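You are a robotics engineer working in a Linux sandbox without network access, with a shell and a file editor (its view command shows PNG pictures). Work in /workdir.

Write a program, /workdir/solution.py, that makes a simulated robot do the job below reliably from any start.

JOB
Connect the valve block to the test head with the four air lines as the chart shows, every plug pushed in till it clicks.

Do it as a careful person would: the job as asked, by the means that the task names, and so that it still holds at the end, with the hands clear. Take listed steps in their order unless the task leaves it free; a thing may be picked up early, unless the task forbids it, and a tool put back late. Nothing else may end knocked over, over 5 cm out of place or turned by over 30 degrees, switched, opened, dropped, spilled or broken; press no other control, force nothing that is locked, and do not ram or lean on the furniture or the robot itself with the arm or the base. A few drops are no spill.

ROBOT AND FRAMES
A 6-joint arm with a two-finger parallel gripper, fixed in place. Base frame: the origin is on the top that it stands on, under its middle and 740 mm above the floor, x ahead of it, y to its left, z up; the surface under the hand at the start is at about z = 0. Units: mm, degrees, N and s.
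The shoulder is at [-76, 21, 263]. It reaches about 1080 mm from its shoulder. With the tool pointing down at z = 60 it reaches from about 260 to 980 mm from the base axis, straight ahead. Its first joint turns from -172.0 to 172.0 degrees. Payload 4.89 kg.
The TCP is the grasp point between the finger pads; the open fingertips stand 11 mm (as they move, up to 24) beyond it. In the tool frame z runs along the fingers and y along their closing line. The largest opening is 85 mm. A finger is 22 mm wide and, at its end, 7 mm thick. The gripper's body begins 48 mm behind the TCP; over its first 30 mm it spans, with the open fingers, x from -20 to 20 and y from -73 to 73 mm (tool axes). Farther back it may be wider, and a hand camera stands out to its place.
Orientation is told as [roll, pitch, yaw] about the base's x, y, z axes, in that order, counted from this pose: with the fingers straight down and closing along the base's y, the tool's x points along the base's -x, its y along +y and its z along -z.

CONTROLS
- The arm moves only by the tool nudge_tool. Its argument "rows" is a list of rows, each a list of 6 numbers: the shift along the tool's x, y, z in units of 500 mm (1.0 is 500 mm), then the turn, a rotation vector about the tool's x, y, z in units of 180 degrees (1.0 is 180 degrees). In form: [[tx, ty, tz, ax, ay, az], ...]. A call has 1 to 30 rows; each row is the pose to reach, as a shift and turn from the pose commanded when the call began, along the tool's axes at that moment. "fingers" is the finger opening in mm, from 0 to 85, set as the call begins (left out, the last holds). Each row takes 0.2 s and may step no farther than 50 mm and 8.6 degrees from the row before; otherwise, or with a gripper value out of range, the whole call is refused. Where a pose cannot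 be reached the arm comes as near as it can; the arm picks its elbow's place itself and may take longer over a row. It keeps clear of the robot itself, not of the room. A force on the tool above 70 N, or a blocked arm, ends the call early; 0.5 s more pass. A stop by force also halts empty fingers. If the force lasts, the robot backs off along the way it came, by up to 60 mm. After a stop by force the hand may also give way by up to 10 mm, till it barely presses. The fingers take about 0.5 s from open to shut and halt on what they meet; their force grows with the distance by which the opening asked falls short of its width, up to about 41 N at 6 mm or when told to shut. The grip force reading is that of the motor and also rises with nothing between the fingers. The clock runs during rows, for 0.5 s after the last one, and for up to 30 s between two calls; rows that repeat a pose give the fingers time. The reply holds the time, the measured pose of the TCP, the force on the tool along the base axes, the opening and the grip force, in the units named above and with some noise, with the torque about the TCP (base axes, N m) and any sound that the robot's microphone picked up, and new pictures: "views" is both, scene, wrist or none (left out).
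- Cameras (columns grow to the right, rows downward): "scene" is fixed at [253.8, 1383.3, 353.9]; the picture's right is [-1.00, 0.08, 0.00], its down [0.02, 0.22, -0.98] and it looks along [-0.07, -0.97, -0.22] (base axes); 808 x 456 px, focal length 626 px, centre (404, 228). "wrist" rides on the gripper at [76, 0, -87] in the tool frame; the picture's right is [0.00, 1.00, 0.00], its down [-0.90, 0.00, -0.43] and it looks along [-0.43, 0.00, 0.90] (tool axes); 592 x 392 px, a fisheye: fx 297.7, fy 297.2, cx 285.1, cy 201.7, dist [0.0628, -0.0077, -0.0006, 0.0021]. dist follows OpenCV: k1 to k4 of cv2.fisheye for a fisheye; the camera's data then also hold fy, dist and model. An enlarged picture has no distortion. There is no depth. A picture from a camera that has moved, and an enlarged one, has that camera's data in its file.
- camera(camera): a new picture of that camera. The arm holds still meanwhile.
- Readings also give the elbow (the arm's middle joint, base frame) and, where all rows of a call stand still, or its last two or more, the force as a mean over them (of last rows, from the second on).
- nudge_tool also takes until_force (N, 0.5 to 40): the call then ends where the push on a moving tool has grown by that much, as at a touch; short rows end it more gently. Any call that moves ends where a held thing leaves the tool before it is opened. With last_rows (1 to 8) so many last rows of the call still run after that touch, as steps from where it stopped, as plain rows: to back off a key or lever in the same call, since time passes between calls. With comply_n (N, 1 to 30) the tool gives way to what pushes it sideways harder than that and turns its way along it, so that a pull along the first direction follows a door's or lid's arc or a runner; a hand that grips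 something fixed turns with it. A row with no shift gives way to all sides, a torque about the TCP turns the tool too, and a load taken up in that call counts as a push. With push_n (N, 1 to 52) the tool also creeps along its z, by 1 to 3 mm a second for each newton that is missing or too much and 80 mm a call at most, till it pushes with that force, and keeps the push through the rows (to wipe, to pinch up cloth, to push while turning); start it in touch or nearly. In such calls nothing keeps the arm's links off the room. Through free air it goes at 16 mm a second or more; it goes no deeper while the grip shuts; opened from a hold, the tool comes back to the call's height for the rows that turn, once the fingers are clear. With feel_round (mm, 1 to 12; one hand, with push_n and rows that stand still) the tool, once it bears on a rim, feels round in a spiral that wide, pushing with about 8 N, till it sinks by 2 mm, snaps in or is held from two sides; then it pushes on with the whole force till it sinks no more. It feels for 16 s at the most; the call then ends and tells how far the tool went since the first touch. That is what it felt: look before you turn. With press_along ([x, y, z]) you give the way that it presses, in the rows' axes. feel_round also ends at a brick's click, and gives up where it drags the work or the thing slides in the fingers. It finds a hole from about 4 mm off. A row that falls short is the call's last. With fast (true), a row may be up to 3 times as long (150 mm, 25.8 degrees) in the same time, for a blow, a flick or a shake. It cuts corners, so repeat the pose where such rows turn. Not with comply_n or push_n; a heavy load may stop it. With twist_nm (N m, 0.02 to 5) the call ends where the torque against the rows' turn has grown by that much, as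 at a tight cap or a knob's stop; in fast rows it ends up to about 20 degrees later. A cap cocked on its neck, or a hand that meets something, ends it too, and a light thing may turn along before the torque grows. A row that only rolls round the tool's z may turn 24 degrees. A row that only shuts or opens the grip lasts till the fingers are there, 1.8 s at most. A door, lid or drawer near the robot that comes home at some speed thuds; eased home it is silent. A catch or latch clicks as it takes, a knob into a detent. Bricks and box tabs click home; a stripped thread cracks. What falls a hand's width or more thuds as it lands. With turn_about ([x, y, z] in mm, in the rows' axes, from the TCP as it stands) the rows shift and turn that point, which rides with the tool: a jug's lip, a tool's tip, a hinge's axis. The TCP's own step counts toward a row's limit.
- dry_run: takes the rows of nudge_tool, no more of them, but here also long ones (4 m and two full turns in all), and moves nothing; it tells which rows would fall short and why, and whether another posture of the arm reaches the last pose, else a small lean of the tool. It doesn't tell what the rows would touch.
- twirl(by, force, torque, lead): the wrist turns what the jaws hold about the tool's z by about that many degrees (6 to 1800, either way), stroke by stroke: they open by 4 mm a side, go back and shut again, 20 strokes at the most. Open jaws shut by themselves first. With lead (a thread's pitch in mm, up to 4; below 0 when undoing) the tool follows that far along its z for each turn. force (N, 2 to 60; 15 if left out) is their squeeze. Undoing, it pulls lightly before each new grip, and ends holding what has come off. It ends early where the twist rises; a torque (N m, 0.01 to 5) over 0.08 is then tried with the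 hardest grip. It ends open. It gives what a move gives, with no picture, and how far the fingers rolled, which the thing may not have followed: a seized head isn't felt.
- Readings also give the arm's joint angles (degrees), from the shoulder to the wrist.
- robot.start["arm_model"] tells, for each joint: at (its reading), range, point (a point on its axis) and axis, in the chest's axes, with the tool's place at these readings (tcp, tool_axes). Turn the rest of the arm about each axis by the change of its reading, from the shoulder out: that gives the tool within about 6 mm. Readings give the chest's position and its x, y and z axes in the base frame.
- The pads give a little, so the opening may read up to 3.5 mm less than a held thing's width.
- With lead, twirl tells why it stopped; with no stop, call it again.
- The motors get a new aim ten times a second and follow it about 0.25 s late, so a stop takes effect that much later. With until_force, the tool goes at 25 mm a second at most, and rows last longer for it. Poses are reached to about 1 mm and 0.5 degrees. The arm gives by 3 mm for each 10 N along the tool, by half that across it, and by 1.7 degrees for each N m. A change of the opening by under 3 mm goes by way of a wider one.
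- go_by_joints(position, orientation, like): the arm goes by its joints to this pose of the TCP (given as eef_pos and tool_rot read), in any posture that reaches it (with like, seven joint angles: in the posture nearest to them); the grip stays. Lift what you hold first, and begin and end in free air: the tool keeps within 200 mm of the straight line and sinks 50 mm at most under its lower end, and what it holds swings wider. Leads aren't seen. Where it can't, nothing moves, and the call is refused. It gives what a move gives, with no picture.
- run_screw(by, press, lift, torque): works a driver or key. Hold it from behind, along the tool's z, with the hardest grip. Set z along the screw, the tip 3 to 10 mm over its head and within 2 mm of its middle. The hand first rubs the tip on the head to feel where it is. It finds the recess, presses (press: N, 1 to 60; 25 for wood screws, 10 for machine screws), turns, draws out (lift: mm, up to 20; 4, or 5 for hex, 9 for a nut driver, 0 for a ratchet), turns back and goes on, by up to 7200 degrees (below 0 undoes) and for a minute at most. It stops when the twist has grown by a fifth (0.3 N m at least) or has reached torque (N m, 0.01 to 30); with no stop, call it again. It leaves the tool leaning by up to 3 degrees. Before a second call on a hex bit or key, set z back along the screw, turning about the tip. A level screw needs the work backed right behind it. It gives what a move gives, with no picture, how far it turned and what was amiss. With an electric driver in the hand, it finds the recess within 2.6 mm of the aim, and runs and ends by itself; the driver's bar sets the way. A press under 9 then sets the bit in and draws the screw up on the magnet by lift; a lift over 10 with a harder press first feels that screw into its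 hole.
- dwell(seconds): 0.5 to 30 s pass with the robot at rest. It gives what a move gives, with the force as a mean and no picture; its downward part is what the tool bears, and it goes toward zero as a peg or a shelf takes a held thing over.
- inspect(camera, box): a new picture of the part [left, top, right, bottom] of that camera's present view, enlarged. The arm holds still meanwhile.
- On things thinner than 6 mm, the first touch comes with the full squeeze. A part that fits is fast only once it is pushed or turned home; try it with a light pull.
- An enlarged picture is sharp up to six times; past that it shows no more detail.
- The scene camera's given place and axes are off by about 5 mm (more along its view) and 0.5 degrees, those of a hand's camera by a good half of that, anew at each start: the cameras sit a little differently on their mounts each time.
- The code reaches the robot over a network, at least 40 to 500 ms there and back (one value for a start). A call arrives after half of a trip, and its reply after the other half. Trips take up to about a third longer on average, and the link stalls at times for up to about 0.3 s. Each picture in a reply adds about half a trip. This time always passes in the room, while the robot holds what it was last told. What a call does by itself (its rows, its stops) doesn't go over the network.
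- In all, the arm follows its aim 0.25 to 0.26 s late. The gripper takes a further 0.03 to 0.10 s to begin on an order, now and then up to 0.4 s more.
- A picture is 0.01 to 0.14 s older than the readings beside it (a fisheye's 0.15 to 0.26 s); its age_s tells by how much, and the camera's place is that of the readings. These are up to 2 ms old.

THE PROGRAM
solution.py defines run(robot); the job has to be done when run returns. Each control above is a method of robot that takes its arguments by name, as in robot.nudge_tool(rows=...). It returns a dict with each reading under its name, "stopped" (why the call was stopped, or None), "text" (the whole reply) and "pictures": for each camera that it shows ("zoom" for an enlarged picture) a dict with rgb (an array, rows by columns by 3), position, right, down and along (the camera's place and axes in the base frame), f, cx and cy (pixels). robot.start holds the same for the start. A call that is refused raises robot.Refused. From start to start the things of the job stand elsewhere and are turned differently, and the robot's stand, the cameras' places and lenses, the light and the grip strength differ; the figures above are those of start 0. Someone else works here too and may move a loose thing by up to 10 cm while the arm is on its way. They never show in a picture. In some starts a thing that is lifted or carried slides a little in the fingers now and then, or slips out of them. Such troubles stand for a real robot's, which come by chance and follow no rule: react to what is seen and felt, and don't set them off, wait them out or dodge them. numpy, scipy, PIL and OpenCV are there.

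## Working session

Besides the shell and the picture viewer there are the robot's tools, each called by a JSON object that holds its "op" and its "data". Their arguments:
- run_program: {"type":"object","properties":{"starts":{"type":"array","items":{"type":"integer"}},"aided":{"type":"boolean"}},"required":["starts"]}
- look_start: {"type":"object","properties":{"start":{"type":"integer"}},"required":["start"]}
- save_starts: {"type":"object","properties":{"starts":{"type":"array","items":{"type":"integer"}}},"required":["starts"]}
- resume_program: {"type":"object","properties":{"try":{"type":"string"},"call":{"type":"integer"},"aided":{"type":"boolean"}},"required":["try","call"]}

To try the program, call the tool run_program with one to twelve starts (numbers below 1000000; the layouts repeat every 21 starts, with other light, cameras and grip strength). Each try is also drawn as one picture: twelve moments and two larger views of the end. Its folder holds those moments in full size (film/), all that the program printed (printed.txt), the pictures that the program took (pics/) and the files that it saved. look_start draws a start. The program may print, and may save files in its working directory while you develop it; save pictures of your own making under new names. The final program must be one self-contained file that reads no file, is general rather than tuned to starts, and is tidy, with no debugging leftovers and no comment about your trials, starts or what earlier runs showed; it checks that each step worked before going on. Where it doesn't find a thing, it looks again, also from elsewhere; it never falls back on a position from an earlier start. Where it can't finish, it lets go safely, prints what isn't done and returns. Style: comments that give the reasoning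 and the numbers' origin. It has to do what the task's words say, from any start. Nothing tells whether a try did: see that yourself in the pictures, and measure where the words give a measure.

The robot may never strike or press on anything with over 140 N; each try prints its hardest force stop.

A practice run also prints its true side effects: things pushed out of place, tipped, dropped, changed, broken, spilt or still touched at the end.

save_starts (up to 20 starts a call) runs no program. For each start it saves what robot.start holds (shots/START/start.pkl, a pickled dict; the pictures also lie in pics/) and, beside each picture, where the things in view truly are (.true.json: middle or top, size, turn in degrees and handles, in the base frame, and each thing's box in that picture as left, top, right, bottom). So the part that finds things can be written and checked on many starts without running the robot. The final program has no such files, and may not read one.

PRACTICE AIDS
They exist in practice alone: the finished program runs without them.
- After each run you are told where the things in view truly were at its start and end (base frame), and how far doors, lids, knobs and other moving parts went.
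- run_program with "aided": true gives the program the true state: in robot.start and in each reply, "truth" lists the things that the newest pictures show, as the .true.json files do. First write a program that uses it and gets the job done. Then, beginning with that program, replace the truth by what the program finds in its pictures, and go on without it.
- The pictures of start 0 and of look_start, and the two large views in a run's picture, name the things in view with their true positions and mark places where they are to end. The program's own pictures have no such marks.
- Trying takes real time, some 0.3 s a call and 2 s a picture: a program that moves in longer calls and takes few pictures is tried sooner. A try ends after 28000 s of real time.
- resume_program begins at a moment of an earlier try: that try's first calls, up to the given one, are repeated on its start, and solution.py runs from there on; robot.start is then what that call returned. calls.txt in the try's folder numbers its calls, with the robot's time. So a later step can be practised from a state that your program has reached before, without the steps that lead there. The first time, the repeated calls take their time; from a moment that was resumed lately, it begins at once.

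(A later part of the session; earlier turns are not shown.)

```bash
cd /workdir && ls && wc -l src/*.py && cat runs/033_start38/printed.txt | head -150
```

```text
bak
dev
pics
runs
shots
solution.py
src
start0
   422 src/p1_base.py
   147 src/p2_room.py
   211 src/p3_bench.py
   106 src/p4_chart.py
   308 src/p5_lines.py
   375 src/p6_grips.py
   410 src/p7_job.py
  1979 total
bench [675. 236.   0.] -179.9 [ 1.97  1.86 -1.48 -0.25  0.15  0.09] {'r': (3, 5), 'g': (2, 7), 'y': (1, 4), 'b': (0, 6)}
     by (178 58 75) w 14.0 shift (90 -156) -60 lift 35 score 5 True
  t58 tow yellow 4 (178 58 75) seen -> True
     at (343 -75 126)     grip -> None 0 []
  t130 connect red 5 (329 -34 7) 48 -> None
     by (93 -295 -62) w 7.0 shift (-125 217) -60 lift 111 score -126 False
     at (33 -291 28)     grip -> None 0 []
     by (101 -284 -37) w 7.0 shift (-245 206) -60 lift 100 score -135 True
  t156 tow red 5 (329 -34 7) seen -> True
     by (188 -37 7) w 14.0 shift (23 -39) 30 lift 35 score 1 True
  t233 tow red 5 (188 -37 7) seen -> True
     lean -30 room 12.0 slip [0.0, 0.0] [0.0 11.9 -0.1 F-6 thud, thud] [0.0 12.7 -0.1 F9 snap]
  t285 connect blue 6 (428 -102 7) 7 -> True
     by (153 -214 7) w 7.0 shift (75 27) -30 lift 35 score 27 True
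  t362 tow red 5 (208 -170 7) seen -> True
     lean 18 room 12.0 slip [-0.0, 0.0] [0.0 13.0 -0.1 F11 snap]
  t434 connect blue 0 (-126 -196 7) 173 -> True
     lean -18 room 12.0 slip [0.0, -0.0] [-0.0 13.5 -0.3 F9 snap]
  t510 connect red 5 (314 -217 7) -6 -> True
     lean 18 room 12.0 slip [-0.0, -0.0] [0.1 13.2 0.2 F9 snap]
  t590 connect red 3 (-182 -131 7) 170 -> True
     by (433 -59 7) w 14.0 shift (-23 -39) 0 lift 35 score 35 True
  t682 tow green 7 (433 -59 7) seen -> True
     lean 18 room 12.0 slip [0.0, 0.0] [-0.3 11.0 0.3 F-4] [-0.1 12.3 0.2 F9 snap]
  t770 connect green 2 (-128 -33 7) -180 -> True
     lean -30 room 12.0 slip [-0.0, 0.0] [-0.2 13.8 -0.2 F11 snap]
  t860 connect green 7 (487 -98 7) 33 -> True
  t951 tow yellow 1 (112 -135 24) unseen -> None
  t951 tow yellow 4 (555 -32 17) unseen -> None
     close look failed yellow (-5 -386 4) t 993
     close look failed yellow (-39 -388 4) t 1000
     close look failed yellow (-59 -410 4) t 1010
  t974 tow yellow 1 (-126 -506 4) unseen -> None
     close look failed yellow (-32 -386 4) t 1017
     close look failed yellow (-3 -386 4) t 1030
     close look failed yellow (-57 -406 4) t 1045
  t1010 tow yellow 4 (286 -190 18) unseen -> None
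     close look failed yellow (10 -433 4) t 1072
     close look failed yellow (85 -424 4) t 1088
     close look failed yellow (-11 -464 4) t 1097
  t1063 tow yellow 1 (-64 -562 4) unseen -> None
     close look failed yellow (17 -429 4) t 1108
     close look failed yellow (-7 -456 4) t 1118
     close look failed yellow (87 -423 4) t 1128
  t1097 tow yellow 4 (291 -193 11) unseen -> None
     close look failed yellow (137 -409 4) t 1176
     close look failed yellow (28 -430 4) t 1187
     close look failed yellow (11 -462 4) t 1198
  t1154 tow yellow 1 (-42 -563 4) unseen -> None
     close look failed yellow (15 -454 4) t 1211
     close look failed yellow (67 -412 4) t 1220
     close look failed yellow (112 -412 4) t 1227
  t1198 tow yellow 4 (291 -192 11) unseen -> None
     close look failed yellow (282 -203 10) t 1291
     by (254 -219 9) w 7.0 shift (-61 51) 30 lift 42 score 28 True
     t 1305 heard None stop stopped in row 4: the force on the tool changed by as much a F (1 0 1) at (258 -216 28) gap 19.3
     t 1306 heard None stop stopped in row 1: the force on the tool changed by as much a F (-0 1 2) at (259 -216 28) gap 19.3
     at (260 -215 72)     grip -> False 1 [(0, np.float64(-7.1), 19.0)]
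  t1282 tow yellow 1 (107 -124 17) unseen -> False
  t1359 tow yellow 1 (109 -130 18) unseen -> None
  t1359 tow yellow 4 (562 -20 4) unseen -> None
  t1408 tow yellow 1 (-40 146 21) unseen -> None
  t1408 tow yellow 4 (289 -196 4) unseen -> None
  t1451 tow yellow 1 (-8 161 21) unseen -> None
  t1451 tow yellow 4 (291 -193 6) unseen -> None
     close look failed yellow (-45 -451 4) t 1479
     close look failed yellow (-30 -429 4) t 1489
     close look failed yellow (8 -422 4) t 1499
  t1471 tow yellow 1 (-103 -533 4) unseen -> None
     close look failed yellow (-44 -448 4) t 1508
     close look failed yellow (14 -422 4) t 1517
     close look failed yellow (-22 -424 4) t 1525
  t1499 tow yellow 4 (299 -190 4) unseen -> None
     close look failed yellow (124 -156 20) t 1588
  t1574 tow yellow 1 (14 170 21) unseen -> None
     close look failed yellow (125 -161 21) t 1595
  t1588 tow yellow 4 (288 -195 6) unseen -> None
stopped: no plug is left that can be gripped
not done: the yellow line isn't in valve port 2
not done: the yellow line isn't in the head's first port
```

```bash
cd /workdir && cat src/p1_base.py src/p2*.py
```

```text
"""Connect a valve block to a test head with four air lines, as a chart shows.

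The ports are found with the fixed camera and measured with the hand's camera,
the chart is read, and then one plug after the other is looked for, picked up,
measured in the fingers and pushed in till it clicks.  A plug that can't be
gripped where it lies is first brought into the open by its hose.

Units are mm, degrees and N.  Once the ports are known, all places are in the
bench frame: origin on the table under the leftmost port, x to the right along
the ports, y into the ports, z up.
"""
import dataclasses
import functools
import itertools

import cv2
import numpy as np
from scipy import ndimage
from scipy.optimize import least_squares, linear_sum_assignment
from scipy.sparse import coo_matrix
from scipy.sparse.csgraph import connected_components, dijkstra
from scipy.spatial import cKDTree
from scipy.spatial.transform import Rotation

X, Y, Z = np.eye(3)
TOOL_DOWN = np.diag([-1.0, 1.0, -1.0])  # the tool's axes at orientation [0, 0, 0]


class Trouble(Exception):
    """A step that can't be done; the text says which."""


def unit(v):
    v = np.asarray(v, float)
    return v / np.maximum(np.linalg.norm(v, axis=-1, keepdims=True), 1e-9)


def norm(v):
    return np.linalg.norm(v, axis=-1)


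def wrap(angle):
    return (angle + 180.0) % 360.0 - 180.0


def turn(axis, angle):
    return Rotation.from_rotvec(np.asarray(axis) * angle, degrees=True).as_matrix()


def turn_between(a, b):
    """The rotation vector (degrees, in a's axes) that takes orientation a to b."""
    return Rotation.from_matrix(a.T @ b).as_rotvec(degrees=True)


def direction(heading, pitch=0.0):
    h, p = np.radians(heading), np.radians(pitch)
    return np.array([np.cos(h) * np.cos(p), np.sin(h) * np.cos(p), np.sin(p)])


def heading_of(v):
    return np.degrees(np.arctan2(v[1], v[0]))


def pitch_of(v):
    return np.degrees(np.arctan2(v[2], np.hypot(v[0], v[1])))


def hand(heading, lean=0.0, roll=0.0):
    """Tool axes with the camera behind, looking toward `heading`; the fingers
    point `lean` degrees ahead of straight down."""
    angles = [heading, -lean, roll]
    return Rotation.from_euler("ZYX", angles, degrees=True).as_matrix() @ TOOL_DOWN


def hand_angles(R):
    heading, lean, roll = Rotation.from_matrix(R @ TOOL_DOWN).as_euler("ZYX", degrees=True)
    return np.array([heading, -lean, roll])


def spaced(poses, step, angle):
    """The same path with no step longer than `step` mm or `angle` degrees."""
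    path = [poses[0]]
    for k, (p1, R1) in enumerate(poses[1:], 2):
        p0, R0 = path[-1]
        w = turn_between(R0, R1)
        n = int(np.ceil(max(norm(p1 - p0) / step, norm(w) / angle) - 1e-3))
        n = max(n, int(k == len(poses) and len(path) == 1))
        path += [(p0 + (p1 - p0) * i / n, R0 @ turn(w, i / n)) for i in range(1, n + 1)]
    return path


# ---------------------------------------------------------------- pictures

class View:
    """A picture with its camera's place (pos) and axes (rows right, down, along)."""

    def __init__(self, picture):
        self.rgb = np.asarray(picture["rgb"])
        self.pos = np.array(picture["position"], float)
        self.axes = np.array([picture[k] for k in ("right", "down", "along")], float)
        self.f = np.array([picture["f"], picture.get("fy", picture["f"])], float)
        self.centre = np.array([picture["cx"], picture["cy"]], float) - 0.5
        self.dist = picture["dist"] if picture.get("model") == "fisheye" else None
        self.size = np.array(self.rgb.shape[1::-1])
        self.hidden = np.zeros(self.rgb.shape[:2], bool)  # covered by the robot

    def moved(self, pos, axes):
        other = object.__new__(View)
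        other.__dict__.update(self.__dict__, pos=pos, axes=axes)
        return other

    def corrected(self, error):
        """With the mounting error (shift, rotation vector; camera axes) taken out."""
        return self.moved(self.pos + error[:3] @ self.axes, turn(error[3:], 1).T @ self.axes)

    def in_frame(self, origin, axes):
        return self.moved((self.pos - origin) @ axes, self.axes @ axes)

    def _stretch(self, t):
        k, t2 = self.dist, t * t
        return 1 + t2 * (k[0] + t2 * (k[1] + t2 * (k[2] + t2 * k[3])))

    def project(self, points):
        q = (np.asarray(points, float) - self.pos) @ self.axes.T
        if self.dist is None:
            scale = 1 / np.maximum(q[..., 2], 1e-3)
        else:
            r = np.hypot(q[..., 0], q[..., 1]) + 1e-9
            t = np.arctan2(r, q[..., 2])
            scale = t * self._stretch(np.minimum(t, 1.4)) / r
        return self.centre + self.f * q[..., :2] * scale[..., None]

    def rays(self, pixels):
        m = (np.asarray(pixels, float) - self.centre) / self.f
        if self.dist is None:
            return unit(np.concatenate([m, np.ones_like(m[..., :1])], -1)) @ self.axes
        r = norm(m)[..., None] + 1e-9
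        t = r
        for _ in range(10):
            t = r / self._stretch(t)
        return np.concatenate([m / r * np.sin(t), np.cos(t)], -1) @ self.axes

    def on_plane(self, pixels, offset, normal=Z):
        d = self.rays(pixels)
        return self.pos + d * ((offset - self.pos @ normal) / (d @ normal))[..., None]

    def inside(self, pixels, margin=0):
        return np.all((pixels >= margin) & (pixels <= self.size - 1 - margin), -1)

    def pixel_size(self, points):
        """The width (mm) that one pixel covers at these points."""
        return norm(np.asarray(points) - self.pos) / self.f[0]

    def patch(self, middle, across, up, half, step):
        """The picture's content on a plane, squared up; also each pixel's offsets."""
        a, b = np.meshgrid(np.arange(-half[0], half[0] + 1e-6, step),
                           -np.arange(-half[1], half[1] + 1e-6, step))
        uv = self.project(middle + a[..., None] * across + b[..., None] * up)
        uv = uv.astype(np.float32)
        image = cv2.remap(self.rgb, uv[..., 0], uv[..., 1], cv2.INTER_CUBIC)
        return image.astype(np.float32), a, b


def sample(image, pixels, order=1):
    coords = [pixels[..., 1].ravel(), pixels[..., 0].ravel()]
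    values = ndimage.map_coordinates(image, coords, order=order, mode="nearest")
    return values.reshape(pixels.shape[:-1])


def crossing(origins, rays):
    """The point nearest to all the rays."""
    across = [np.eye(3) - np.outer(d, d) for d in rays]
    return np.linalg.lstsq(sum(across), sum(m @ o for m, o in zip(across, origins)), rcond=None)[0]


# ---------------------------------------------------------------- the arm

class Kinematics:
    """Joint angles for a tool pose, in closed form, from the robot's own arm model.

    It keeps to the arm's usual posture: elbow up, wrist outward.
    """

    def __init__(self, start):
        model = start["arm_model"]
        at = np.array(model["point"], float) + start["chest position"]
        axis = np.array(model["axis"], float)
        tcp = np.array(model["tcp"], float) + start["chest position"]

        def flat(v):
            return norm(v - axis[1] * (v @ axis[1]))

        self.shoulder = np.array([at[0, 0], at[0, 1], at[1, 2]])
        self.upper, self.fore = flat(at[3] - at[1]), flat(at[4] - at[3])
        self.tool = (tcp - at[5]) @ axis[6]
        wrist = tcp - self.tool * axis[6]
        self.offset = (wrist - self.shoulder) @ axis[1]
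        self.link = (at[5] - wrist) @ axis[5]
        self.limits = np.array(model["range"], float)
        self.chain = list(zip(at, axis, model["at"]))
        self.first_pose = tcp, np.array(model["tool_axes"], float).T

    def pose_at(self, joints):
        """The tool's pose at these joint readings."""
        p, R = self.first_pose
        for (point, axis, first), angle in zip(self.chain[::-1], joints[::-1]):
            moved = turn(axis, angle - first)
            p, R = point + moved @ (p - point), moved @ R
        return p, R

    def solve(self, p, R):
        """The seven joint readings and points along the wrist's housings, or None."""
        wrist = p - self.tool * R[:, 2]
        d = wrist - self.shoulder
        r = np.hypot(d[0], d[1])
        if r < self.offset + 30:
            return None
        q1 = np.arctan2(d[1], d[0]) - np.arcsin(self.offset / r)
        out = np.array([np.cos(q1), np.sin(q1), 0.0])
        left = np.array([-out[1], out[0], 0.0])
        link = unit(np.cross(left, R[:, 2]))
        d = d + self.link * link
        span = np.hypot(d @ out, d[2])
        bend = (span ** 2 - self.upper ** 2 - self.fore ** 2) / (2 * self.upper * self.fore)
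        if abs(bend) > 1:
            return None
        q4 = np.arccos(bend)
        q2 = np.arctan2(d @ out, d[2]) - np.arctan2(self.fore * np.sin(q4), self.upper + self.fore * bend)
        q5 = q2 + q4 - np.arctan2(link[2], -link @ out)
        q6 = np.arccos(np.clip(R[:, 2] @ left, -1, 1))
        q7 = np.arctan2(np.cross(link, R[:, 0]) @ R[:, 2], link @ R[:, 0])
        q = np.degrees([q1, q2, 0.0, q4, q5, q6, q7])
        middle = self.limits.mean(1)
        joint = wrist + self.link * link
        elbow = self.shoulder + self.upper * (np.sin(q2) * out + np.cos(q2) * Z)
        end = joint - self.offset * left
        points = [wrist, joint, joint - 0.5 * self.offset * left, end, 0.7 * end + 0.3 * elbow]
        return middle + wrap(q - middle), np.array(points)


class Arm:
    """The robot, with poses and pictures told in the working frame."""

    def __init__(self, robot):
        self.robot = robot
        self.kinematics = Kinematics(robot.start)
        self.origin, self.axes = np.zeros(3), np.eye(3)
        self.camera_error = np.zeros(6)
        self.heard = []
        self.take(robot.start)
        self.picture = robot.start["pictures"]["wrist"]
        self.mount = View(self.picture).in_frame(self.p, self.R)  # the hand's camera in the tool's axes

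    def take(self, reply):
        self.reply = reply
        base = Rotation.from_euler("xyz", reply["tool_rot"], degrees=True).as_matrix()
        self.p = (np.array(reply["eef_pos"]) - self.origin) @ self.axes
        self.R = self.axes.T @ base @ TOOL_DOWN
        self.force = np.array(reply.get("mean force", reply["ft_force"])) @ self.axes
        self.gap = reply["finger_gap"]
        self.joints = np.array(reply["joint angles"])
        self.stopped = reply["stopped"] or next((key for key in reply if "out of reach" in key), None)
        if reply.get("heard"):
            self.heard.append(str(reply["heard"]))

    @property
    def pose(self):
        return self.p, self.R

    def set_frame(self, origin, axes):
        self.origin, self.axes = origin, axes
        self.take(dict(self.reply, heard=None))

    def to_base(self, p):
        return self.origin + np.asarray(p) @ self.axes.T

    def from_base(self, p):
        return (np.asarray(p) - self.origin) @ self.axes

    def solve(self, p, R):
        """Joint angles and wrist points of a pose that is clear of all joint stops."""
        found = self.kinematics.solve(self.to_base(p), self.axes @ R)
        if found is None:
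            return None
        q, points = found
        # Margins: the model is good to about a degree; a straight elbow or
        # wrist makes the tool's motion jerky.
        margin = np.array([5, 5, 0, 6, 4, 5, 4])
        low, high = self.kinematics.limits.T
        if np.any(q < low + margin) or np.any(q > high - margin) or q[3] < 18 or not 20 < abs(q[5]) < 160:
            return None
        if q[3] > np.interp(q[4], (50, 90, 110), (128, 146, 158)):  # the hand would meet the upper arm
            return None
        return q, self.from_base(points)

    def unfold(self):
        """Bring an arm that is in any other posture into the usual one.  It is stretched,
        which lifts the hand over the stand's post, stood upright, and only then swung round."""
        usual = self.kinematics.solve(self.to_base(self.p), self.axes @ self.R)
        if usual is not None and np.abs(usual[0] - self.joints).max() < 10:
            return
        first, lean, last = self.joints[0], np.clip(self.joints[1], -60, 60), self.joints[5:]
        for goal in ([first, lean, 0, 20, 100, *last], [first, 0, 0, 20, 100, *last],
                     [0, 0, 0, 20, 100, 90, 0], [0, 0, 0, 90, 90, 90, 0]):
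            # In steps of 25 degrees the tool stays near enough to a straight line for the robot.
            for joints in np.linspace(self.joints, goal, int(np.abs(goal - self.joints).max() / 25) + 2)[1:]:
                p, R = self.kinematics.pose_at(joints)
                angles = Rotation.from_matrix(R @ TOOL_DOWN).as_euler("xyz", degrees=True)
                self.take(self.robot.go_by_joints(position=p.tolist(), orientation=angles.tolist(), like=joints.tolist()))

    def joints_allow(self, poses):
        """Whether all poses are in reach without a joint running over its stop."""
        last = None
        for pose in poses:
            found = self.solve(*pose)
            if found is None or (last is not None and np.abs(found[0] - last).max() > 90):
                return False
            last = found[0]
        return True

    def robot_allows(self, poses):
        """The robot's own check, which also knows where the arm would meet itself."""
        picks = np.unique(np.linspace(0, len(poses) - 1, 30).round().astype(int))
        reply = self.robot.dry_run(rows=self.rows([poses[k] for k in picks]))
        return "would fall short" not in reply["text"]

    def rows(self, poses):
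        """The poses as the robot takes them.  A turn runs on past 180 degrees without a jump."""
        rows, last = [], np.zeros(3)
        for p, R in poses:
            w = turn_between(self.R, R)
            last = min(w, w - 360 * unit(w), key=lambda option: norm(option - last))
            rows.append([*((p - self.p) @ self.R / 500), *(last / 180)])
        return np.array(rows).tolist()

    def follow(self, poses, step=45.0, angle=8.0, hold=0, views="none", **options):
        """Go through the poses; False if the robot ended the motion early.  The rows are
        reckoned from the measured pose, so each call makes good what the last one missed."""
        path = spaced([self.pose, *poses], step, angle)[1:]
        path += path[-1:] * hold
        while path:
            # A call starts from the pose reached, which may be a little off the path.
            path = spaced([self.pose, path[0]], 49.0, 8.5)[1:] + path[1:]
            count = next((k for k, (_, R) in enumerate(path[:30]) if norm(turn_between(self.R, R)) > 165), 30)
            part, path = path[:count], path[count:]
            self.take(self.robot.nudge_tool(rows=self.rows(part), views="none" if path else views, **options))
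            if self.stopped:
                return False
        return True

    def go(self, p=None, R=None, **options):
        return self.follow([(self.p if p is None else p, self.R if R is None else R)], **options)

    def feel(self, poses, force, step):
        """Go through the poses till something pushes back this hard; False if it does.
        A jolt of the arm itself can set that stop off too, so the motion is taken up
        again for as long as it gains ground and nothing presses."""
        path = spaced([self.pose, *poses], step, 8.0)[1:]
        for attempt in range(5):
            before, load = self.p, self.force
            if self.follow(path, step, until_force=force):
                return True
            if (attempt and norm(self.p - before) < 0.3 * step) or norm(self.force - load) > 0.6 * force:
                break
            off = [norm(p - self.p) + norm(turn_between(self.R, R)) for p, R in path]
            path = path[min(np.argmin(off) + 1, len(path) - 1):]
        return False

    def route(self, start, end, height, bulge=0.0, spin=None):
        """Poses from start to end by way of this height, round the robot's base.  The
        hand turns by `spin`, or else the way that keeps the last joint off its stop."""
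        (p0, R0), (p1, R1) = start, end
        axis = self.from_base(self.kinematics.shoulder) * (1, 1, 0)
        a0 = hand_angles(R0)
        change = wrap(hand_angles(R1) - a0)
        ends = [self.kinematics.solve(self.to_base(p), self.axes @ R) for p, R in (start, end)]
        if spin is None and all(e is not None for e in ends):
            dq = ends[1][0] - ends[0][0]
            spin = dq[0] - dq[6]
        change[0] += 360 * np.round(((spin or 0) - change[0]) / 360)
        r0, r1 = norm((p0 - axis)[:2]), norm((p1 - axis)[:2])
        b0, swing = heading_of(p0 - axis), wrap(heading_of(p1 - axis) - heading_of(p0 - axis))
        z0, z1 = max(p0[2], height), max(p1[2], height)
        n = int(max((norm(p1 - p0) + 2 * bulge) / 40, norm(change) / 7.5)) + 1
        across = [(axis + (r0 + (r1 - r0) * t + bulge * np.sin(np.pi * t)) * direction(b0 + swing * t)
                   + (z0 + (z1 - z0) * t) * Z, hand(*(a0 + change * t))) for t in np.linspace(0, 1, n + 1)]
        return spaced([start, *across, end], 45.0, 8.0)

    def camera_pose(self, place, heading, lean):
        """The tool pose that puts the hand's camera at this place."""
        R = hand(heading, lean)
        return np.asarray(place, float) - R @ self.mount.pos, R

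    def raw_view(self, picture):
        """A fresh picture of the hand's camera in the base frame.  The camera's place is
        taken from the tool's, as its own reading is off from that by a mm or two."""
        view = View(picture)
        return view.moved(self.to_base(self.p + self.R @ self.mount.pos), view.axes)

    def rectified(self, view):
        """A raw view in the working frame, without the camera's mounting error."""
        return view.corrected(self.camera_error).in_frame(self.origin, self.axes)

    def view(self, picture):
        return self.rectified(self.raw_view(picture))

    def look(self, poses=(), **options):
        """Go through the poses and take a picture.  The fisheye's pictures are up to
        0.26 s old and the arm settles late, hence two rows at rest."""
        if not self.follow(list(poses) or [self.pose], hold=2, views="wrist", **options):
            self.go(hold=2, views="wrist")
        self.picture = self.reply["pictures"]["wrist"]
        return self.view(self.picture)

    def zoom(self, camera, picture, pixels, margin, least):
        """An enlarged picture of the part of `picture` that holds these pixels."""
        size = np.array(picture["rgb"].shape[1::-1])
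        low, high = pixels.min(0) - margin, pixels.max(0) + margin
        half = np.minimum(np.maximum(high - low, least), size) / 2
        middle = np.clip((low + high) / 2, half, size - half)
        box = [int(round(v)) for v in (*(middle - half), *(middle + half))]
        return self.robot.inspect(camera=camera, box=box)["pictures"]["zoom"]


# ---------------------------------------------------------------- keeping clear

# The fixed hardware as boxes (x, y and z from .. to), measured from pictures.
BLOCKS = np.array([
    [-42, 162, -2, 60, 0, 6], [188, 392, -2, 60, 0, 6],            # foot plates
    [-22, 142, 0, 55, 0, 76], [-60, -22, 18, 38, 32, 50],          # valve block, silencer
    [-15, 135, 13, 58, 76, 99], [-15, 135, 31, 58, 99, 116],       # valves with their buttons, coils
    [208, 375, 0, 58, 0, 76], [224, 358, 7, 53, 76, 94],           # head block, plates
    [266, 316, 8, 52, 94, 138], [247, 348, 4, 56, 136, 161],       # swivel, arm
    [346, 422, 10, 52, 132, 164], [279, 305, 17, 44, 161, 177]], float)  # jaws, knob
# The robot's own stand, in its base frame: plate, foot, first joint, post.
STAND = np.array([[-140, 145, -210, 110, 65, 100], [-100, 110, -150, 80, 0, 65],
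                  [-20, 140, -80, 80, 100, 330], [-135, -65, -190, -120, 0, 1500]], float)
TABLE_FRONT, TABLE_LEFT = -258.0, -430.0
TABLE = np.array([[TABLE_LEFT - 20, 1000, TABLE_FRONT - 4, 500, -90, 0]])  # with its apron
WRIST_RADII = np.array([52, 55, 65, 80, 80])  # of the housings, from the hand to the forearm
TIP, HALF_PAD = 24.0, 11.0  # the shut fingers' reach beyond the TCP, and half their width


def box_distance(points, boxes):
    """Each point's distance from the nearest box; below 0 inside one."""
    sides, p = boxes.T[:, :, None].astype(np.float32), points.reshape(-1, 3).T[:, None].astype(np.float32, order="C")
    out = np.maximum(sides[::2] - p, p - sides[1::2])
    d = np.sqrt((np.maximum(out, 0) ** 2).sum(0)) + np.minimum(out.max(0), 0)
    return d.min(0).reshape(points.shape[:-1])


def hand_boxes(gap):
    """The hand in its own axes, at this opening; the first six are the tapered fingers."""
    g = gap / 2
    tip = np.interp(gap, [0, 14, 30, 60, 85], [24, 24, 23.2, 19, 12])
    return np.array([
        [-11, 11, g, g + 7, tip - 7, tip], [-11, 11, -g - 7, -g, tip - 7, tip],
        [-11, 11, g, g + 10, tip - 15, tip - 7], [-11, 11, -g - 10, -g, tip - 15, tip - 7],
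        [-11, 11, g, g + 14.5, -22, tip - 15], [-11, 11, -g - 14.5, -g, -22, tip - 15],
        [-15, 15, -g - 33, g + 33, -35, -22], [-18, 18, -g / 2 - 49, g / 2 + 49, -52, -35],  # linkage
        [-20, 20, -g / 5 - 65, g / 5 + 65, -78, -52],
        [-32, 32, -45, 45, -100, -78], [-38, 38, -38, 38, -200, -100],         # body
        [-56, -30, -18, 18, -129, -84], [30, 100, -13, 13, -123, -85]], float)  # socket, camera


@functools.lru_cache(None)
def hand_points(gap):
    """Points along the edges of the hand's boxes."""
    points = []
    for box in hand_boxes(gap):
        ticks = [np.linspace(a, b, int((b - a) / 18) + 2) for a, b in box.reshape(3, 2)]
        grid = np.stack(np.meshgrid(*ticks), -1).reshape(-1, 3)
        points.append(grid[((grid == box[::2]) | (grid == box[1::2])).sum(1) >= 2])
    return np.concatenate(points)


def over_table(p, R, gap):
    """The hand's distance from the table."""
    return box_distance(p + hand_points(round(gap)) @ R.T, TABLE).min()


class Room:
    """What the arm has to keep clear of, and ways round it."""

    def __init__(self, arm):
        self.arm = arm
        self.chart = None  # (origin, axes, box), once it is found
        self.lines = {}  # for each colour balls (x, y, z, radius) along the line, as last seen
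        self.margin = 50.0  # until the blocks are measured from near by

    def distance(self, points):
        """From the fixed things, the table apart."""
        d = np.minimum(box_distance(points, BLOCKS), box_distance(self.arm.to_base(points), STAND))
        if self.chart is not None:
            origin, axes, box = self.chart
            d = np.minimum(d, box_distance((points - origin) @ axes, box))
        return d

    def clearance(self, p, R, gap):
        """The least distance of hand and wrist from the fixed things; -inf out of reach."""
        found = self.arm.solve(p, R)
        if found is None:
            return -np.inf
        wrist = np.minimum(self.distance(found[1]), found[1][:, 2]) - WRIST_RADII
        return min(self.distance(p + hand_points(round(gap)) @ R.T).min(), wrist.min())

    def balls(self, but=None):
        return np.concatenate([np.zeros((0, 4))] + [b for colour, b in self.lines.items() if colour != but])

    def passable(self, path, gap, carrying=None):
        """Whether the hand keeps its margin from everything along the path, or near
        the path's ends at least as far as it is there.  `carrying` is the colour of a
        line in the hand and points on it, in the hand's axes."""
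        if not self.arm.joints_allow(path[1:]):
            return False
        colour, load = carrying or (None, None)
        balls = self.balls(but=colour)

        def room_at(p, R):
            near = balls[norm(balls[:, :3] - p) < 200]
            d = np.min(box_distance((near[:, :3] - p) @ R, hand_boxes(gap)) - near[:, 3],
                       initial=min(self.clearance(p, R, gap), over_table(p, R, gap)))
            return d if load is None else min(d, self.distance(p + load @ R.T).min())

        path = spaced(path, 20.0, 8.0)
        ends = [(p, room_at(p, R) - 2) for p, R in (path[0], path[-1])]
        for p, R in path[1:]:
            needed = min([self.margin] + [d + 0.1 * max(norm(p - end) - 40, 0) for end, d in ends if d > -np.inf])
            if room_at(p, R) < needed:
                return False
        return True

    def ways(self, start, end, gap, spin=None, carrying=None):
        """Clear paths between two poses, the lowest and most direct first."""
        lowest = min(start[0][2], end[0][2])
        for bulge, height in itertools.product((0, 90, 180), [0] + [h for h in (125, 170, 230, 320) if h > lowest]):
            path = self.arm.route(start, end, height, bulge, spin)
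            if self.passable(path, gap, carrying):
                yield path[1:]

    def way_to(self, pose, gap):
        """A clear path of the empty hand from where it is to this pose, or None."""
        if self.clearance(*pose, gap) < 3:
            return None
        for path in itertools.islice(self.ways(self.arm.pose, pose, max(gap, self.arm.gap)), 6):
            if self.arm.robot_allows(path):
                return path
        return None

    def look_from(self, places, target, headings, gap=85):
        """Take a picture of `target` from the first of these camera places that the
        hand can get to; None if there is none."""
        for place, heading in itertools.product(places, headings):
            way = np.asarray(target, float) - place
            # The fingers cover the picture from 10 degrees beyond its middle, which is
            # itself 25 degrees beyond their direction: aim the fingers 20 degrees short.
            lean = np.degrees(np.arctan2(way @ direction(heading), -way[2])) - 20
            pose = self.arm.camera_pose(place, heading, lean)
            clear = min(self.clearance(*pose, gap), over_table(*pose, gap)) > self.margin
            path = self.way_to(pose, gap) if clear else None
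            if path is not None:
                return self.arm.look(path, fingers=gap)
        return None

    def around(self, place, reach=160):
        """This camera place, and then others near it for when it is out of reach."""
        out = unit((place - self.arm.from_base(self.arm.kinematics.shoulder)) * (1, 1, 0))
        shifts = [a * out + b * Z for a in (0, 0.3, -0.3, 0.6, -0.6, 1, -1) for b in (0, -0.3, -0.6)]
        return [place + reach * s for s in sorted(shifts, key=norm)]
```

```bash
cd /workdir && cat src/p5_lines.py
```

```text
# ---------------------------------------------------------------- finding the lines

# A line, measured from pictures: a 7 mm hose with a plug at each end.  Along a plug's
# axis, from the middle of its coloured body: steel ferrule, body, steel stem.
HOSE_RADIUS, FERRULE_RADIUS, BODY_RADIUS, STEM_RADIUS = 3.5, 5.0, 7.0, 3.2
FERRULE_END, BODY_HALF, STEM_END = -21.0, 13.0, 26.0
LINE_LENGTH = 545.0  # between the middles of the two bodies
# Parts of the blocks in the lines' colours (rings, jaws, supply hose; plate, buttons; brass).
LOOKALIKES = {
    "blue": np.array([[x - 11, x + 11, -1, 1, PORT_Z - 11, PORT_Z + 11] for x in PORT_X]
                     + [[342, 426, 6, 56, 128, 168], [45, 75, 55, 100, 0, 50]], float),
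    "red": np.array([[220, 362, 3, 57, 73, 88], [-8, 128, 17, 29, 95, 100]], float),
    "yellow": np.array([[-64, -22, 15, 41, 29, 53], [275, 309, 13, 48, 161, 180], [268, 314, 8, 52, 118, 138]], float),
    "green": np.zeros((0, 6))}
CHART_BARS = np.array([[-125, 125, LOWEST_ROW - 18, LOWEST_ROW + 3 * ROW_PITCH + 18, -1, 1]])


def ray_depth(origin, rays, boxes):
    """How far each ray runs before it meets one of the boxes."""
    depth = np.full(rays.shape[:-1], np.inf, np.float32)
    inverse = (1 / np.where(np.abs(rays) < 1e-6, 1e-6, rays)).astype(np.float32)
    for box in boxes:
        a, b = ((side - origin).astype(np.float32) * inverse for side in (box[::2], box[1::2]))
        near, far = np.minimum(a, b).max(-1), np.maximum(a, b).min(-1)
        depth = np.where((near < far) & (near > 0), np.minimum(depth, near), depth)
    return depth


class Sight:
    """A view of the hand's camera, sorted into the four colours."""

    def __init__(self, view, room, pose, gap):
        self.view = view
        origin, axes, box = room.chart
        self.cover, self.ridge, self.miss, self.radius = {}, {}, {}, {}
        strength = colourfulness(cv2.GaussianBlur(balanced(view.rgb), (0, 0), 0.6))
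        for colour, value in strength.items():
            strong = value[value > 0.2]
            full = np.clip(np.median(strong), 0.3, 0.6) if len(strong) > 30 else 0.4
            self.cover[colour] = np.clip(value / full, 0, 1)
            inside = ndimage.distance_transform_edt(self.cover[colour] > 0.5)
            smooth = cv2.GaussianBlur(inside, (0, 0), 0.8)
            ridge = (inside > 0) & (smooth > ndimage.maximum_filter(smooth, 3) - 0.3)
            rays = view.rays(np.argwhere(ridge)[:, ::-1])
            ridge[ridge] = np.isinf(np.minimum(ray_depth(view.pos, rays, LOOKALIKES[colour]),
                                               ray_depth((view.pos - origin) @ axes, rays @ axes, CHART_BARS)))
            self.ridge[colour] = np.argwhere(ridge)[:, ::-1].astype(float)
            self.radius[colour] = ndimage.maximum_filter(inside, 3)[ridge] - 0.5
            self.miss[colour] = ndimage.distance_transform_edt(~ridge) if ridge.any() else inside + 99
        self.coloured = sum(self.cover.values())
        # How far the camera sees before the hand or a fixed thing is in the way.
        columns, rows = np.meshgrid(*(np.arange(1, n, 4) for n in view.size))
        rays, arm, (p, R) = view.rays(np.dstack([columns, rows])), room.arm, pose
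        parts = [ray_depth(view.pos, rays, BLOCKS),
                 ray_depth(arm.to_base(view.pos), rays @ arm.axes.T, STAND),
                 ray_depth((view.pos - p) @ R, rays @ R, hand_boxes(gap)[:9] + (-3, 3) * 3),
                 ray_depth((view.pos - origin) @ axes, rays @ axes, box)]
        depth = np.minimum(np.min(parts, 0), 5000)
        self.depth = cv2.resize(depth, tuple(view.size), interpolation=cv2.INTER_NEAREST)

    def sees(self, points, pixels):
        return self.view.inside(pixels, 2) & (norm(points - self.view.pos) < sample(self.depth, pixels, 0) + 12)


def cloud(sights, colour, room):
    """Points on the middle of a line, with its radius there.

    Each pixel on the middle of a band of this colour is followed along its ray to the
    height where the other views have such a band too.  Where the views can't tell,
    the line is taken to lie on the table."""
    heights = np.concatenate([np.arange(HOSE_RADIUS, 20, 1.5), np.arange(21, 185, 3.0), np.arange(-90, 0, 3.0)])
    found = []
    for sight in sights:
        view, pixels = sight.view, sight.ridge[colour]
        rays = view.rays(pixels)
        keep = np.flatnonzero(rays[:, 2] < -0.35)[::max(1, len(pixels) // 900)]
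        pixels, rays, radius = pixels[keep], rays[keep], sight.radius[colour][keep]
        length = (heights - view.pos[2]) / rays[:, 2:]
        points = view.pos + rays[:, None] * length[..., None]
        cost = np.tile(0.35 * (heights > 8) + 0.35 * (heights > 15) + 0.7 * (heights < 0) + 0.004 * np.abs(heights),
                       (len(pixels), 1))
        cost[(length < 40) | ((heights < 0) & (points[..., 1] > TABLE_FRONT))] = np.inf
        cost[length > sample(sight.depth, pixels, 0)[:, None] + 25] = np.inf
        agree, deny = np.zeros(cost.shape), np.zeros(cost.shape)
        for other in sights:
            if other is not sight:
                at = other.view.project(points)
                miss = np.maximum(sample(other.miss[colour], at) - 0.4, 0) * other.view.pixel_size(points)
                covered = sample(other.coloured, at, 0) > 0.4
                seen = other.sees(points, at)
                cost += np.where(seen, np.minimum(miss, np.where(covered, 2.5, 6)), 2.5)
                agree += seen & (miss < 2.5)
                deny += seen & ~covered & (miss > 5)
        best = (np.arange(len(pixels)), cost.argmin(1))
        points = points[best]
        good = np.isfinite(cost[best]) & (deny[best] == 0) & ((agree[best] > 0) | (best[1] == 0))
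        good &= (room.distance(points) > -3.0) & (norm(points - (150, -60, 0)) < 750)
        found.append(np.column_stack([points, radius * view.pixel_size(points), agree[best]])[good])
    return np.concatenate(found)


class Passing:
    """How rays pass an axis: how far beside it, and where along it."""

    def __init__(self, origins, rays, middle, axis):
        start = origins - middle
        self.ahead, self.cos = start @ axis, rays @ axis
        self.sin = np.sqrt(np.maximum(1 - self.cos ** 2, 1e-4))
        self.along = (self.ahead - self.cos * (start * rays).sum(-1)) / self.sin ** 2
        self.beside = np.abs((start * (rays @ np.cross(axis, np.eye(3)))).sum(-1)) / self.sin

    def outside(self, rear, front, radius):
        """By how much (mm) each ray misses this round piece on the axis; below 0 for a hit."""
        bulge = np.abs(self.cos) * np.sqrt(np.maximum(radius ** 2 - self.beside ** 2, 0))
        beyond = (np.abs(self.along - (rear + front) / 2) - (front - rear) / 2) * self.sin - bulge
        return np.maximum(self.beside - radius, beyond)


def drawn_plug(origins, rays, middle, axis, blur):
    """How much of each ray's pixel the coloured parts of a plug and its hose would cover."""
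    passing = Passing(origins, rays, middle, axis)
    hose, ferrule, body, stem = (0.5 - 0.5 * np.tanh(passing.outside(*part) / blur) for part in (
        (FERRULE_END - 15, FERRULE_END, HOSE_RADIUS), (FERRULE_END, -BODY_HALF, FERRULE_RADIUS),
        (-BODY_HALF, BODY_HALF, BODY_RADIUS), (BODY_HALF, STEM_END, STEM_RADIUS)))
    body = body * (1 - ferrule * (passing.ahead < -BODY_HALF)) * (1 - stem * (passing.ahead > BODY_HALF))
    return np.maximum(body, hose * (1 - ferrule * (passing.ahead > FERRULE_END)))


@dataclasses.dataclass
class Plug:
    middle: np.ndarray  # of the body
    axis: np.ndarray  # toward the stem
    misfit: float = 0.0  # the share of its outline's area that the pictures contradict
    views: int = 0
    roll: float = 0.0  # about its axis, which only matters to a hand that holds it

    @property
    def frame(self):
        angles = [heading_of(self.axis), -pitch_of(self.axis), self.roll]
        return Rotation.from_euler("ZYX", angles, degrees=True).as_matrix()

    def balls(self):
        return np.array([[*(self.middle + at * self.axis), radius] for at, radius in (
            (-17, FERRULE_RADIUS), (-9, BODY_RADIUS), (-3, BODY_RADIUS), (3, BODY_RADIUS), (9, BODY_RADIUS),
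            (17, STEM_RADIUS), (23, STEM_RADIUS))])

    def settled(self):
        """Pictures tell height and pitch to about 1 mm and 1 degree; a plug that is within
        a few of these of lying flat on the table does so."""
        if abs(self.middle[2] - BODY_RADIUS) > 3 or self.middle[1] < TABLE_FRONT:
            return self
        pitch = pitch_of(self.axis)
        axis = direction(heading_of(self.axis), pitch * (abs(pitch) > 3.5))
        height = np.clip(self.middle[2], BODY_RADIUS, BODY_RADIUS + 25 * abs(axis[2]))
        return dataclasses.replace(self, middle=np.append(self.middle[:2], height), axis=axis)


def fit_plug(sights, colour, middle, axis):
    """The plug near this guess whose outline best fits all the views; None if unseen."""
    x = np.array([*middle, heading_of(axis), pitch_of(axis)])
    for soft in (1.5, 0.5):
        areas = []
        for sight in sights:
            view, size = sight.view, sight.view.pixel_size(x[:3])
            at = view.project(x[:3])
            ticks = np.arange(-24, 24.1, max(size, 1.2)) / size
            pixels = at + np.stack(np.meshgrid(ticks, ticks), -1).reshape(-1, 2)
            pixels = pixels[norm(pixels - at) * size < 24]
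            cover = sample(sight.cover[colour], pixels)
            free = sight.sees(x[:3], pixels) & (sample(sight.coloured, pixels) - cover < 0.3)
            if free[norm(pixels - at) * size < 13].mean() > 0.5:
                rays = view.rays(pixels[free])
                areas.append((view.pos + 0 * rays, rays, cover[free], np.full(len(rays), np.hypot(1.2 * size, soft))))
        if not areas:
            return None
        (origins, rays, seen, blur), guess = map(np.concatenate, zip(*areas)), x

        def drawn(x):
            return drawn_plug(origins, rays, x[:3], direction(*x[3:]), blur)

        # The weak pull toward the guess settles what a single view leaves open.
        x = least_squares(lambda x: np.append(drawn(x) - seen, (x - guess) * (0.02, 0.02, 0.1, 0.005, 0.03)), x,
                          x_scale=(1, 1, 1, 4, 4), loss="soft_l1", f_scale=0.3, max_nfev=12, ftol=2e-3).x
    model = drawn(x)
    return Plug(x[:3], direction(*x[3:]), np.sum(np.abs(model - seen) > 0.5) / max(model.sum(), 1), len(areas))


def clusters(points, link):
    """The indices of each group of points that hang together by links this long."""
    if not len(points):
        return []
    pairs = cKDTree(points).query_pairs(link, output_type="ndarray")
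    graph = coo_matrix((np.ones(len(pairs)), pairs.T), (len(points),) * 2)
    count, labels = connected_components(graph, directed=False)
    return [np.flatnonzero(labels == k) for k in range(count)]


def thinned(points, step):
    """The points averaged in cells of this size."""
    _, cell = np.unique(np.round(points / step), axis=0, return_inverse=True)
    return np.column_stack([np.bincount(cell.ravel(), c) for c in points.T]) / np.bincount(cell.ravel())[:, None]


class Line:
    """One line as some views show it: points along it and its plugs."""

    def __init__(self, sights, colour, room, near=None):
        self.colour, self.points, self.plugs = colour, np.zeros((0, 3)), []
        found = cloud(sights, colour, room)
        # Chance matches are specks, while a line is long; crossings and ferrules leave gaps.
        for link, least in ((9.0, 2.5), (45.0, 40.0)):
            keep = [k for k in clusters(found[:, :3], link) if len(k) > 3 and norm(np.ptp(found[k, :3], axis=0)) > least]
            if not keep:
                return
            found = found[np.concatenate(keep)]
        self.points = thinned(found[:, :3], 3.0)
        thick = found[found[:, 3] > 5.0, :3]
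        for k in sorted(clusters(thick, 12.0), key=len, reverse=True)[:5]:
            middle = np.median(thick[k], 0)
            d = norm(self.points - middle)
            hose = self.points[(d > 18) & (d < 42)]
            if len(k) < 3 or (near is not None and norm(middle - near) > 130):
                continue
            if not len(hose) or any(norm(middle - plug.middle) < 22 for plug in self.plugs):
                continue
            # Its own hose may also pass by the plug: try each piece as the one that enters it.
            fits = [fit_plug(sights, colour, middle, unit(middle - hose[j].mean(0))) for j in clusters(hose, 12.0)[:3]]
            fits = [plug for plug in fits if plug is not None and plug.misfit < 0.25 and plug.views > 1]
            fits = [plug for plug in fits if all(norm(plug.middle - other.middle) > 12 for other in self.plugs)]
            self.plugs += sorted(fits, key=lambda plug: plug.misfit)[:1]
        self.plugs = [plug.settled() for plug in sorted(self.plugs, key=lambda plug: plug.misfit)[:2]]

    def balls(self, but=None):
        """The line as balls (x, y, z, radius); `but` leaves out a plug and the hose just behind it."""
        points = self.points
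        for plug in self.plugs:
            local = (points - plug.middle) @ plug.frame
            aside = norm(local[:, 1:] * (1, 0.35)) > 8 - 0.2 * np.minimum(local[:, 0] - FERRULE_END, 0)
            points = points[aside | (local[:, 0] < (-45 if plug is but else FERRULE_END)) | (local[:, 0] > STEM_END)]
        hose = np.column_stack([points, np.full(len(points), HOSE_RADIUS)])
        return np.concatenate([hose] + [plug.balls() for plug in self.plugs if plug is not but])

    def course(self, start, end=None):
        """Points every 10 mm along the line, from `start` at one of its ends to the other.
        Where that end isn't known, the hose is taken to run straight on out of sight."""
        points = np.vstack([start, self.points] + ([] if end is None else [end]))
        d = norm(points[:, None] - points)
        # Gaps are bridged, but at a price that makes the way keep to the hose.
        cost, previous = dijkstra(np.maximum(d, d * d / 14), indices=0, return_predecessors=True)
        length = np.zeros(len(points))
        for k in np.argsort(cost)[1:]:
            length[k] = length[previous[k]] + d[k, previous[k]]
        way = [len(points) - 1 if end is not None else np.where(length < LINE_LENGTH + 30, length, 0).argmax()]
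        while way[-1]:
            way.append(previous[way[-1]])
        points, at = points[way[::-1]], length[way[::-1]]
        if end is None and at[-1] < LINE_LENGTH:
            onward = unit(points[-1] - points[np.searchsorted(at, at[-1] - 50)]) * (1, 1, points[-1, 2] < 0)
            points, at = np.vstack([points, points[-1] + (LINE_LENGTH - at[-1]) * onward]), np.append(at, LINE_LENGTH)
        return np.column_stack([np.interp(np.linspace(0, at[-1], 56), at, c) for c in points.T])

    @functools.lru_cache(32)
    def lies_on(self, other):
        """The places where this line passes over the other one: there it is the higher."""
        if not len(self.points) or not len(other.points):
            return []
        gap = cKDTree(other.points[:, :2]).query(self.points[:, :2])[0]
        places = []
        for k in clusters(self.points[gap < 7], 15.0):
            mine = self.points[gap < 7][k]
            near = [line.points[norm(line.points[:, None, :2] - mine[:, :2]).min(1) < 14] for line in (self, other)]
            if near[0][:, 2].mean() > near[1][:, 2].mean() + 1.0:
                places.append(mine.mean(0))
        return places

    def piece(self, place):
        """The middle and direction of the hose near this place, as a Plug; None if it isn't plain."""
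        for reach in (16, 14):
            points = self.points[norm(self.points - place) < reach]
            if len(points) < 5:
                return None
            place = points.mean(0)
        _, spread, axes = np.linalg.svd(points - place)
        if spread[1] > 0.45 * spread[0]:
            return None
        if place[2] < HOSE_RADIUS + 2.5 and abs(axes[0, 2]) < 0.25 and place[1] > TABLE_FRONT:
            return Plug(np.append(place[:2], HOSE_RADIUS), direction(heading_of(axes[0])))
        return Plug(place, axes[0])


def slip_seen(view, colour, plug):
    """How far a held plug that points at the ports is from where it is thought to be, by
    its body's front edge; None if no such edge is near.  The picture shows the shift
    across its line of sight only: returns its size and direction."""
    front = plug.middle + BODY_HALF * plug.axis
    across = unit(np.cross(X, front - view.pos))
    # Look 4.5 mm to both sides of the stem, where the outline is 5.4 mm off the axis.
    edge = front + 5.4 * Z * np.sign(across[2])
    step = 0.25
    shifts = np.arange(-12, 12, step)
    points = edge + shifts[:, None, None] * across + np.outer((-4.5, -4, 4, 4.5), X)
    strength = sample(colourfulness(balanced(view.rgb))[colour], view.project(points)).mean(1)
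    level = ndimage.minimum_filter1d(strength, 8).max()
    inside = np.flatnonzero(ndimage.minimum_filter1d(strength, 8) > 0.7 * level)[:1]
    beyond = [k for k in np.flatnonzero(strength < 0.4 * level) if level > 0.15 and k > inside[0]]
    return (shifts[beyond[0]] - step / 2, across) if beyond else None
```

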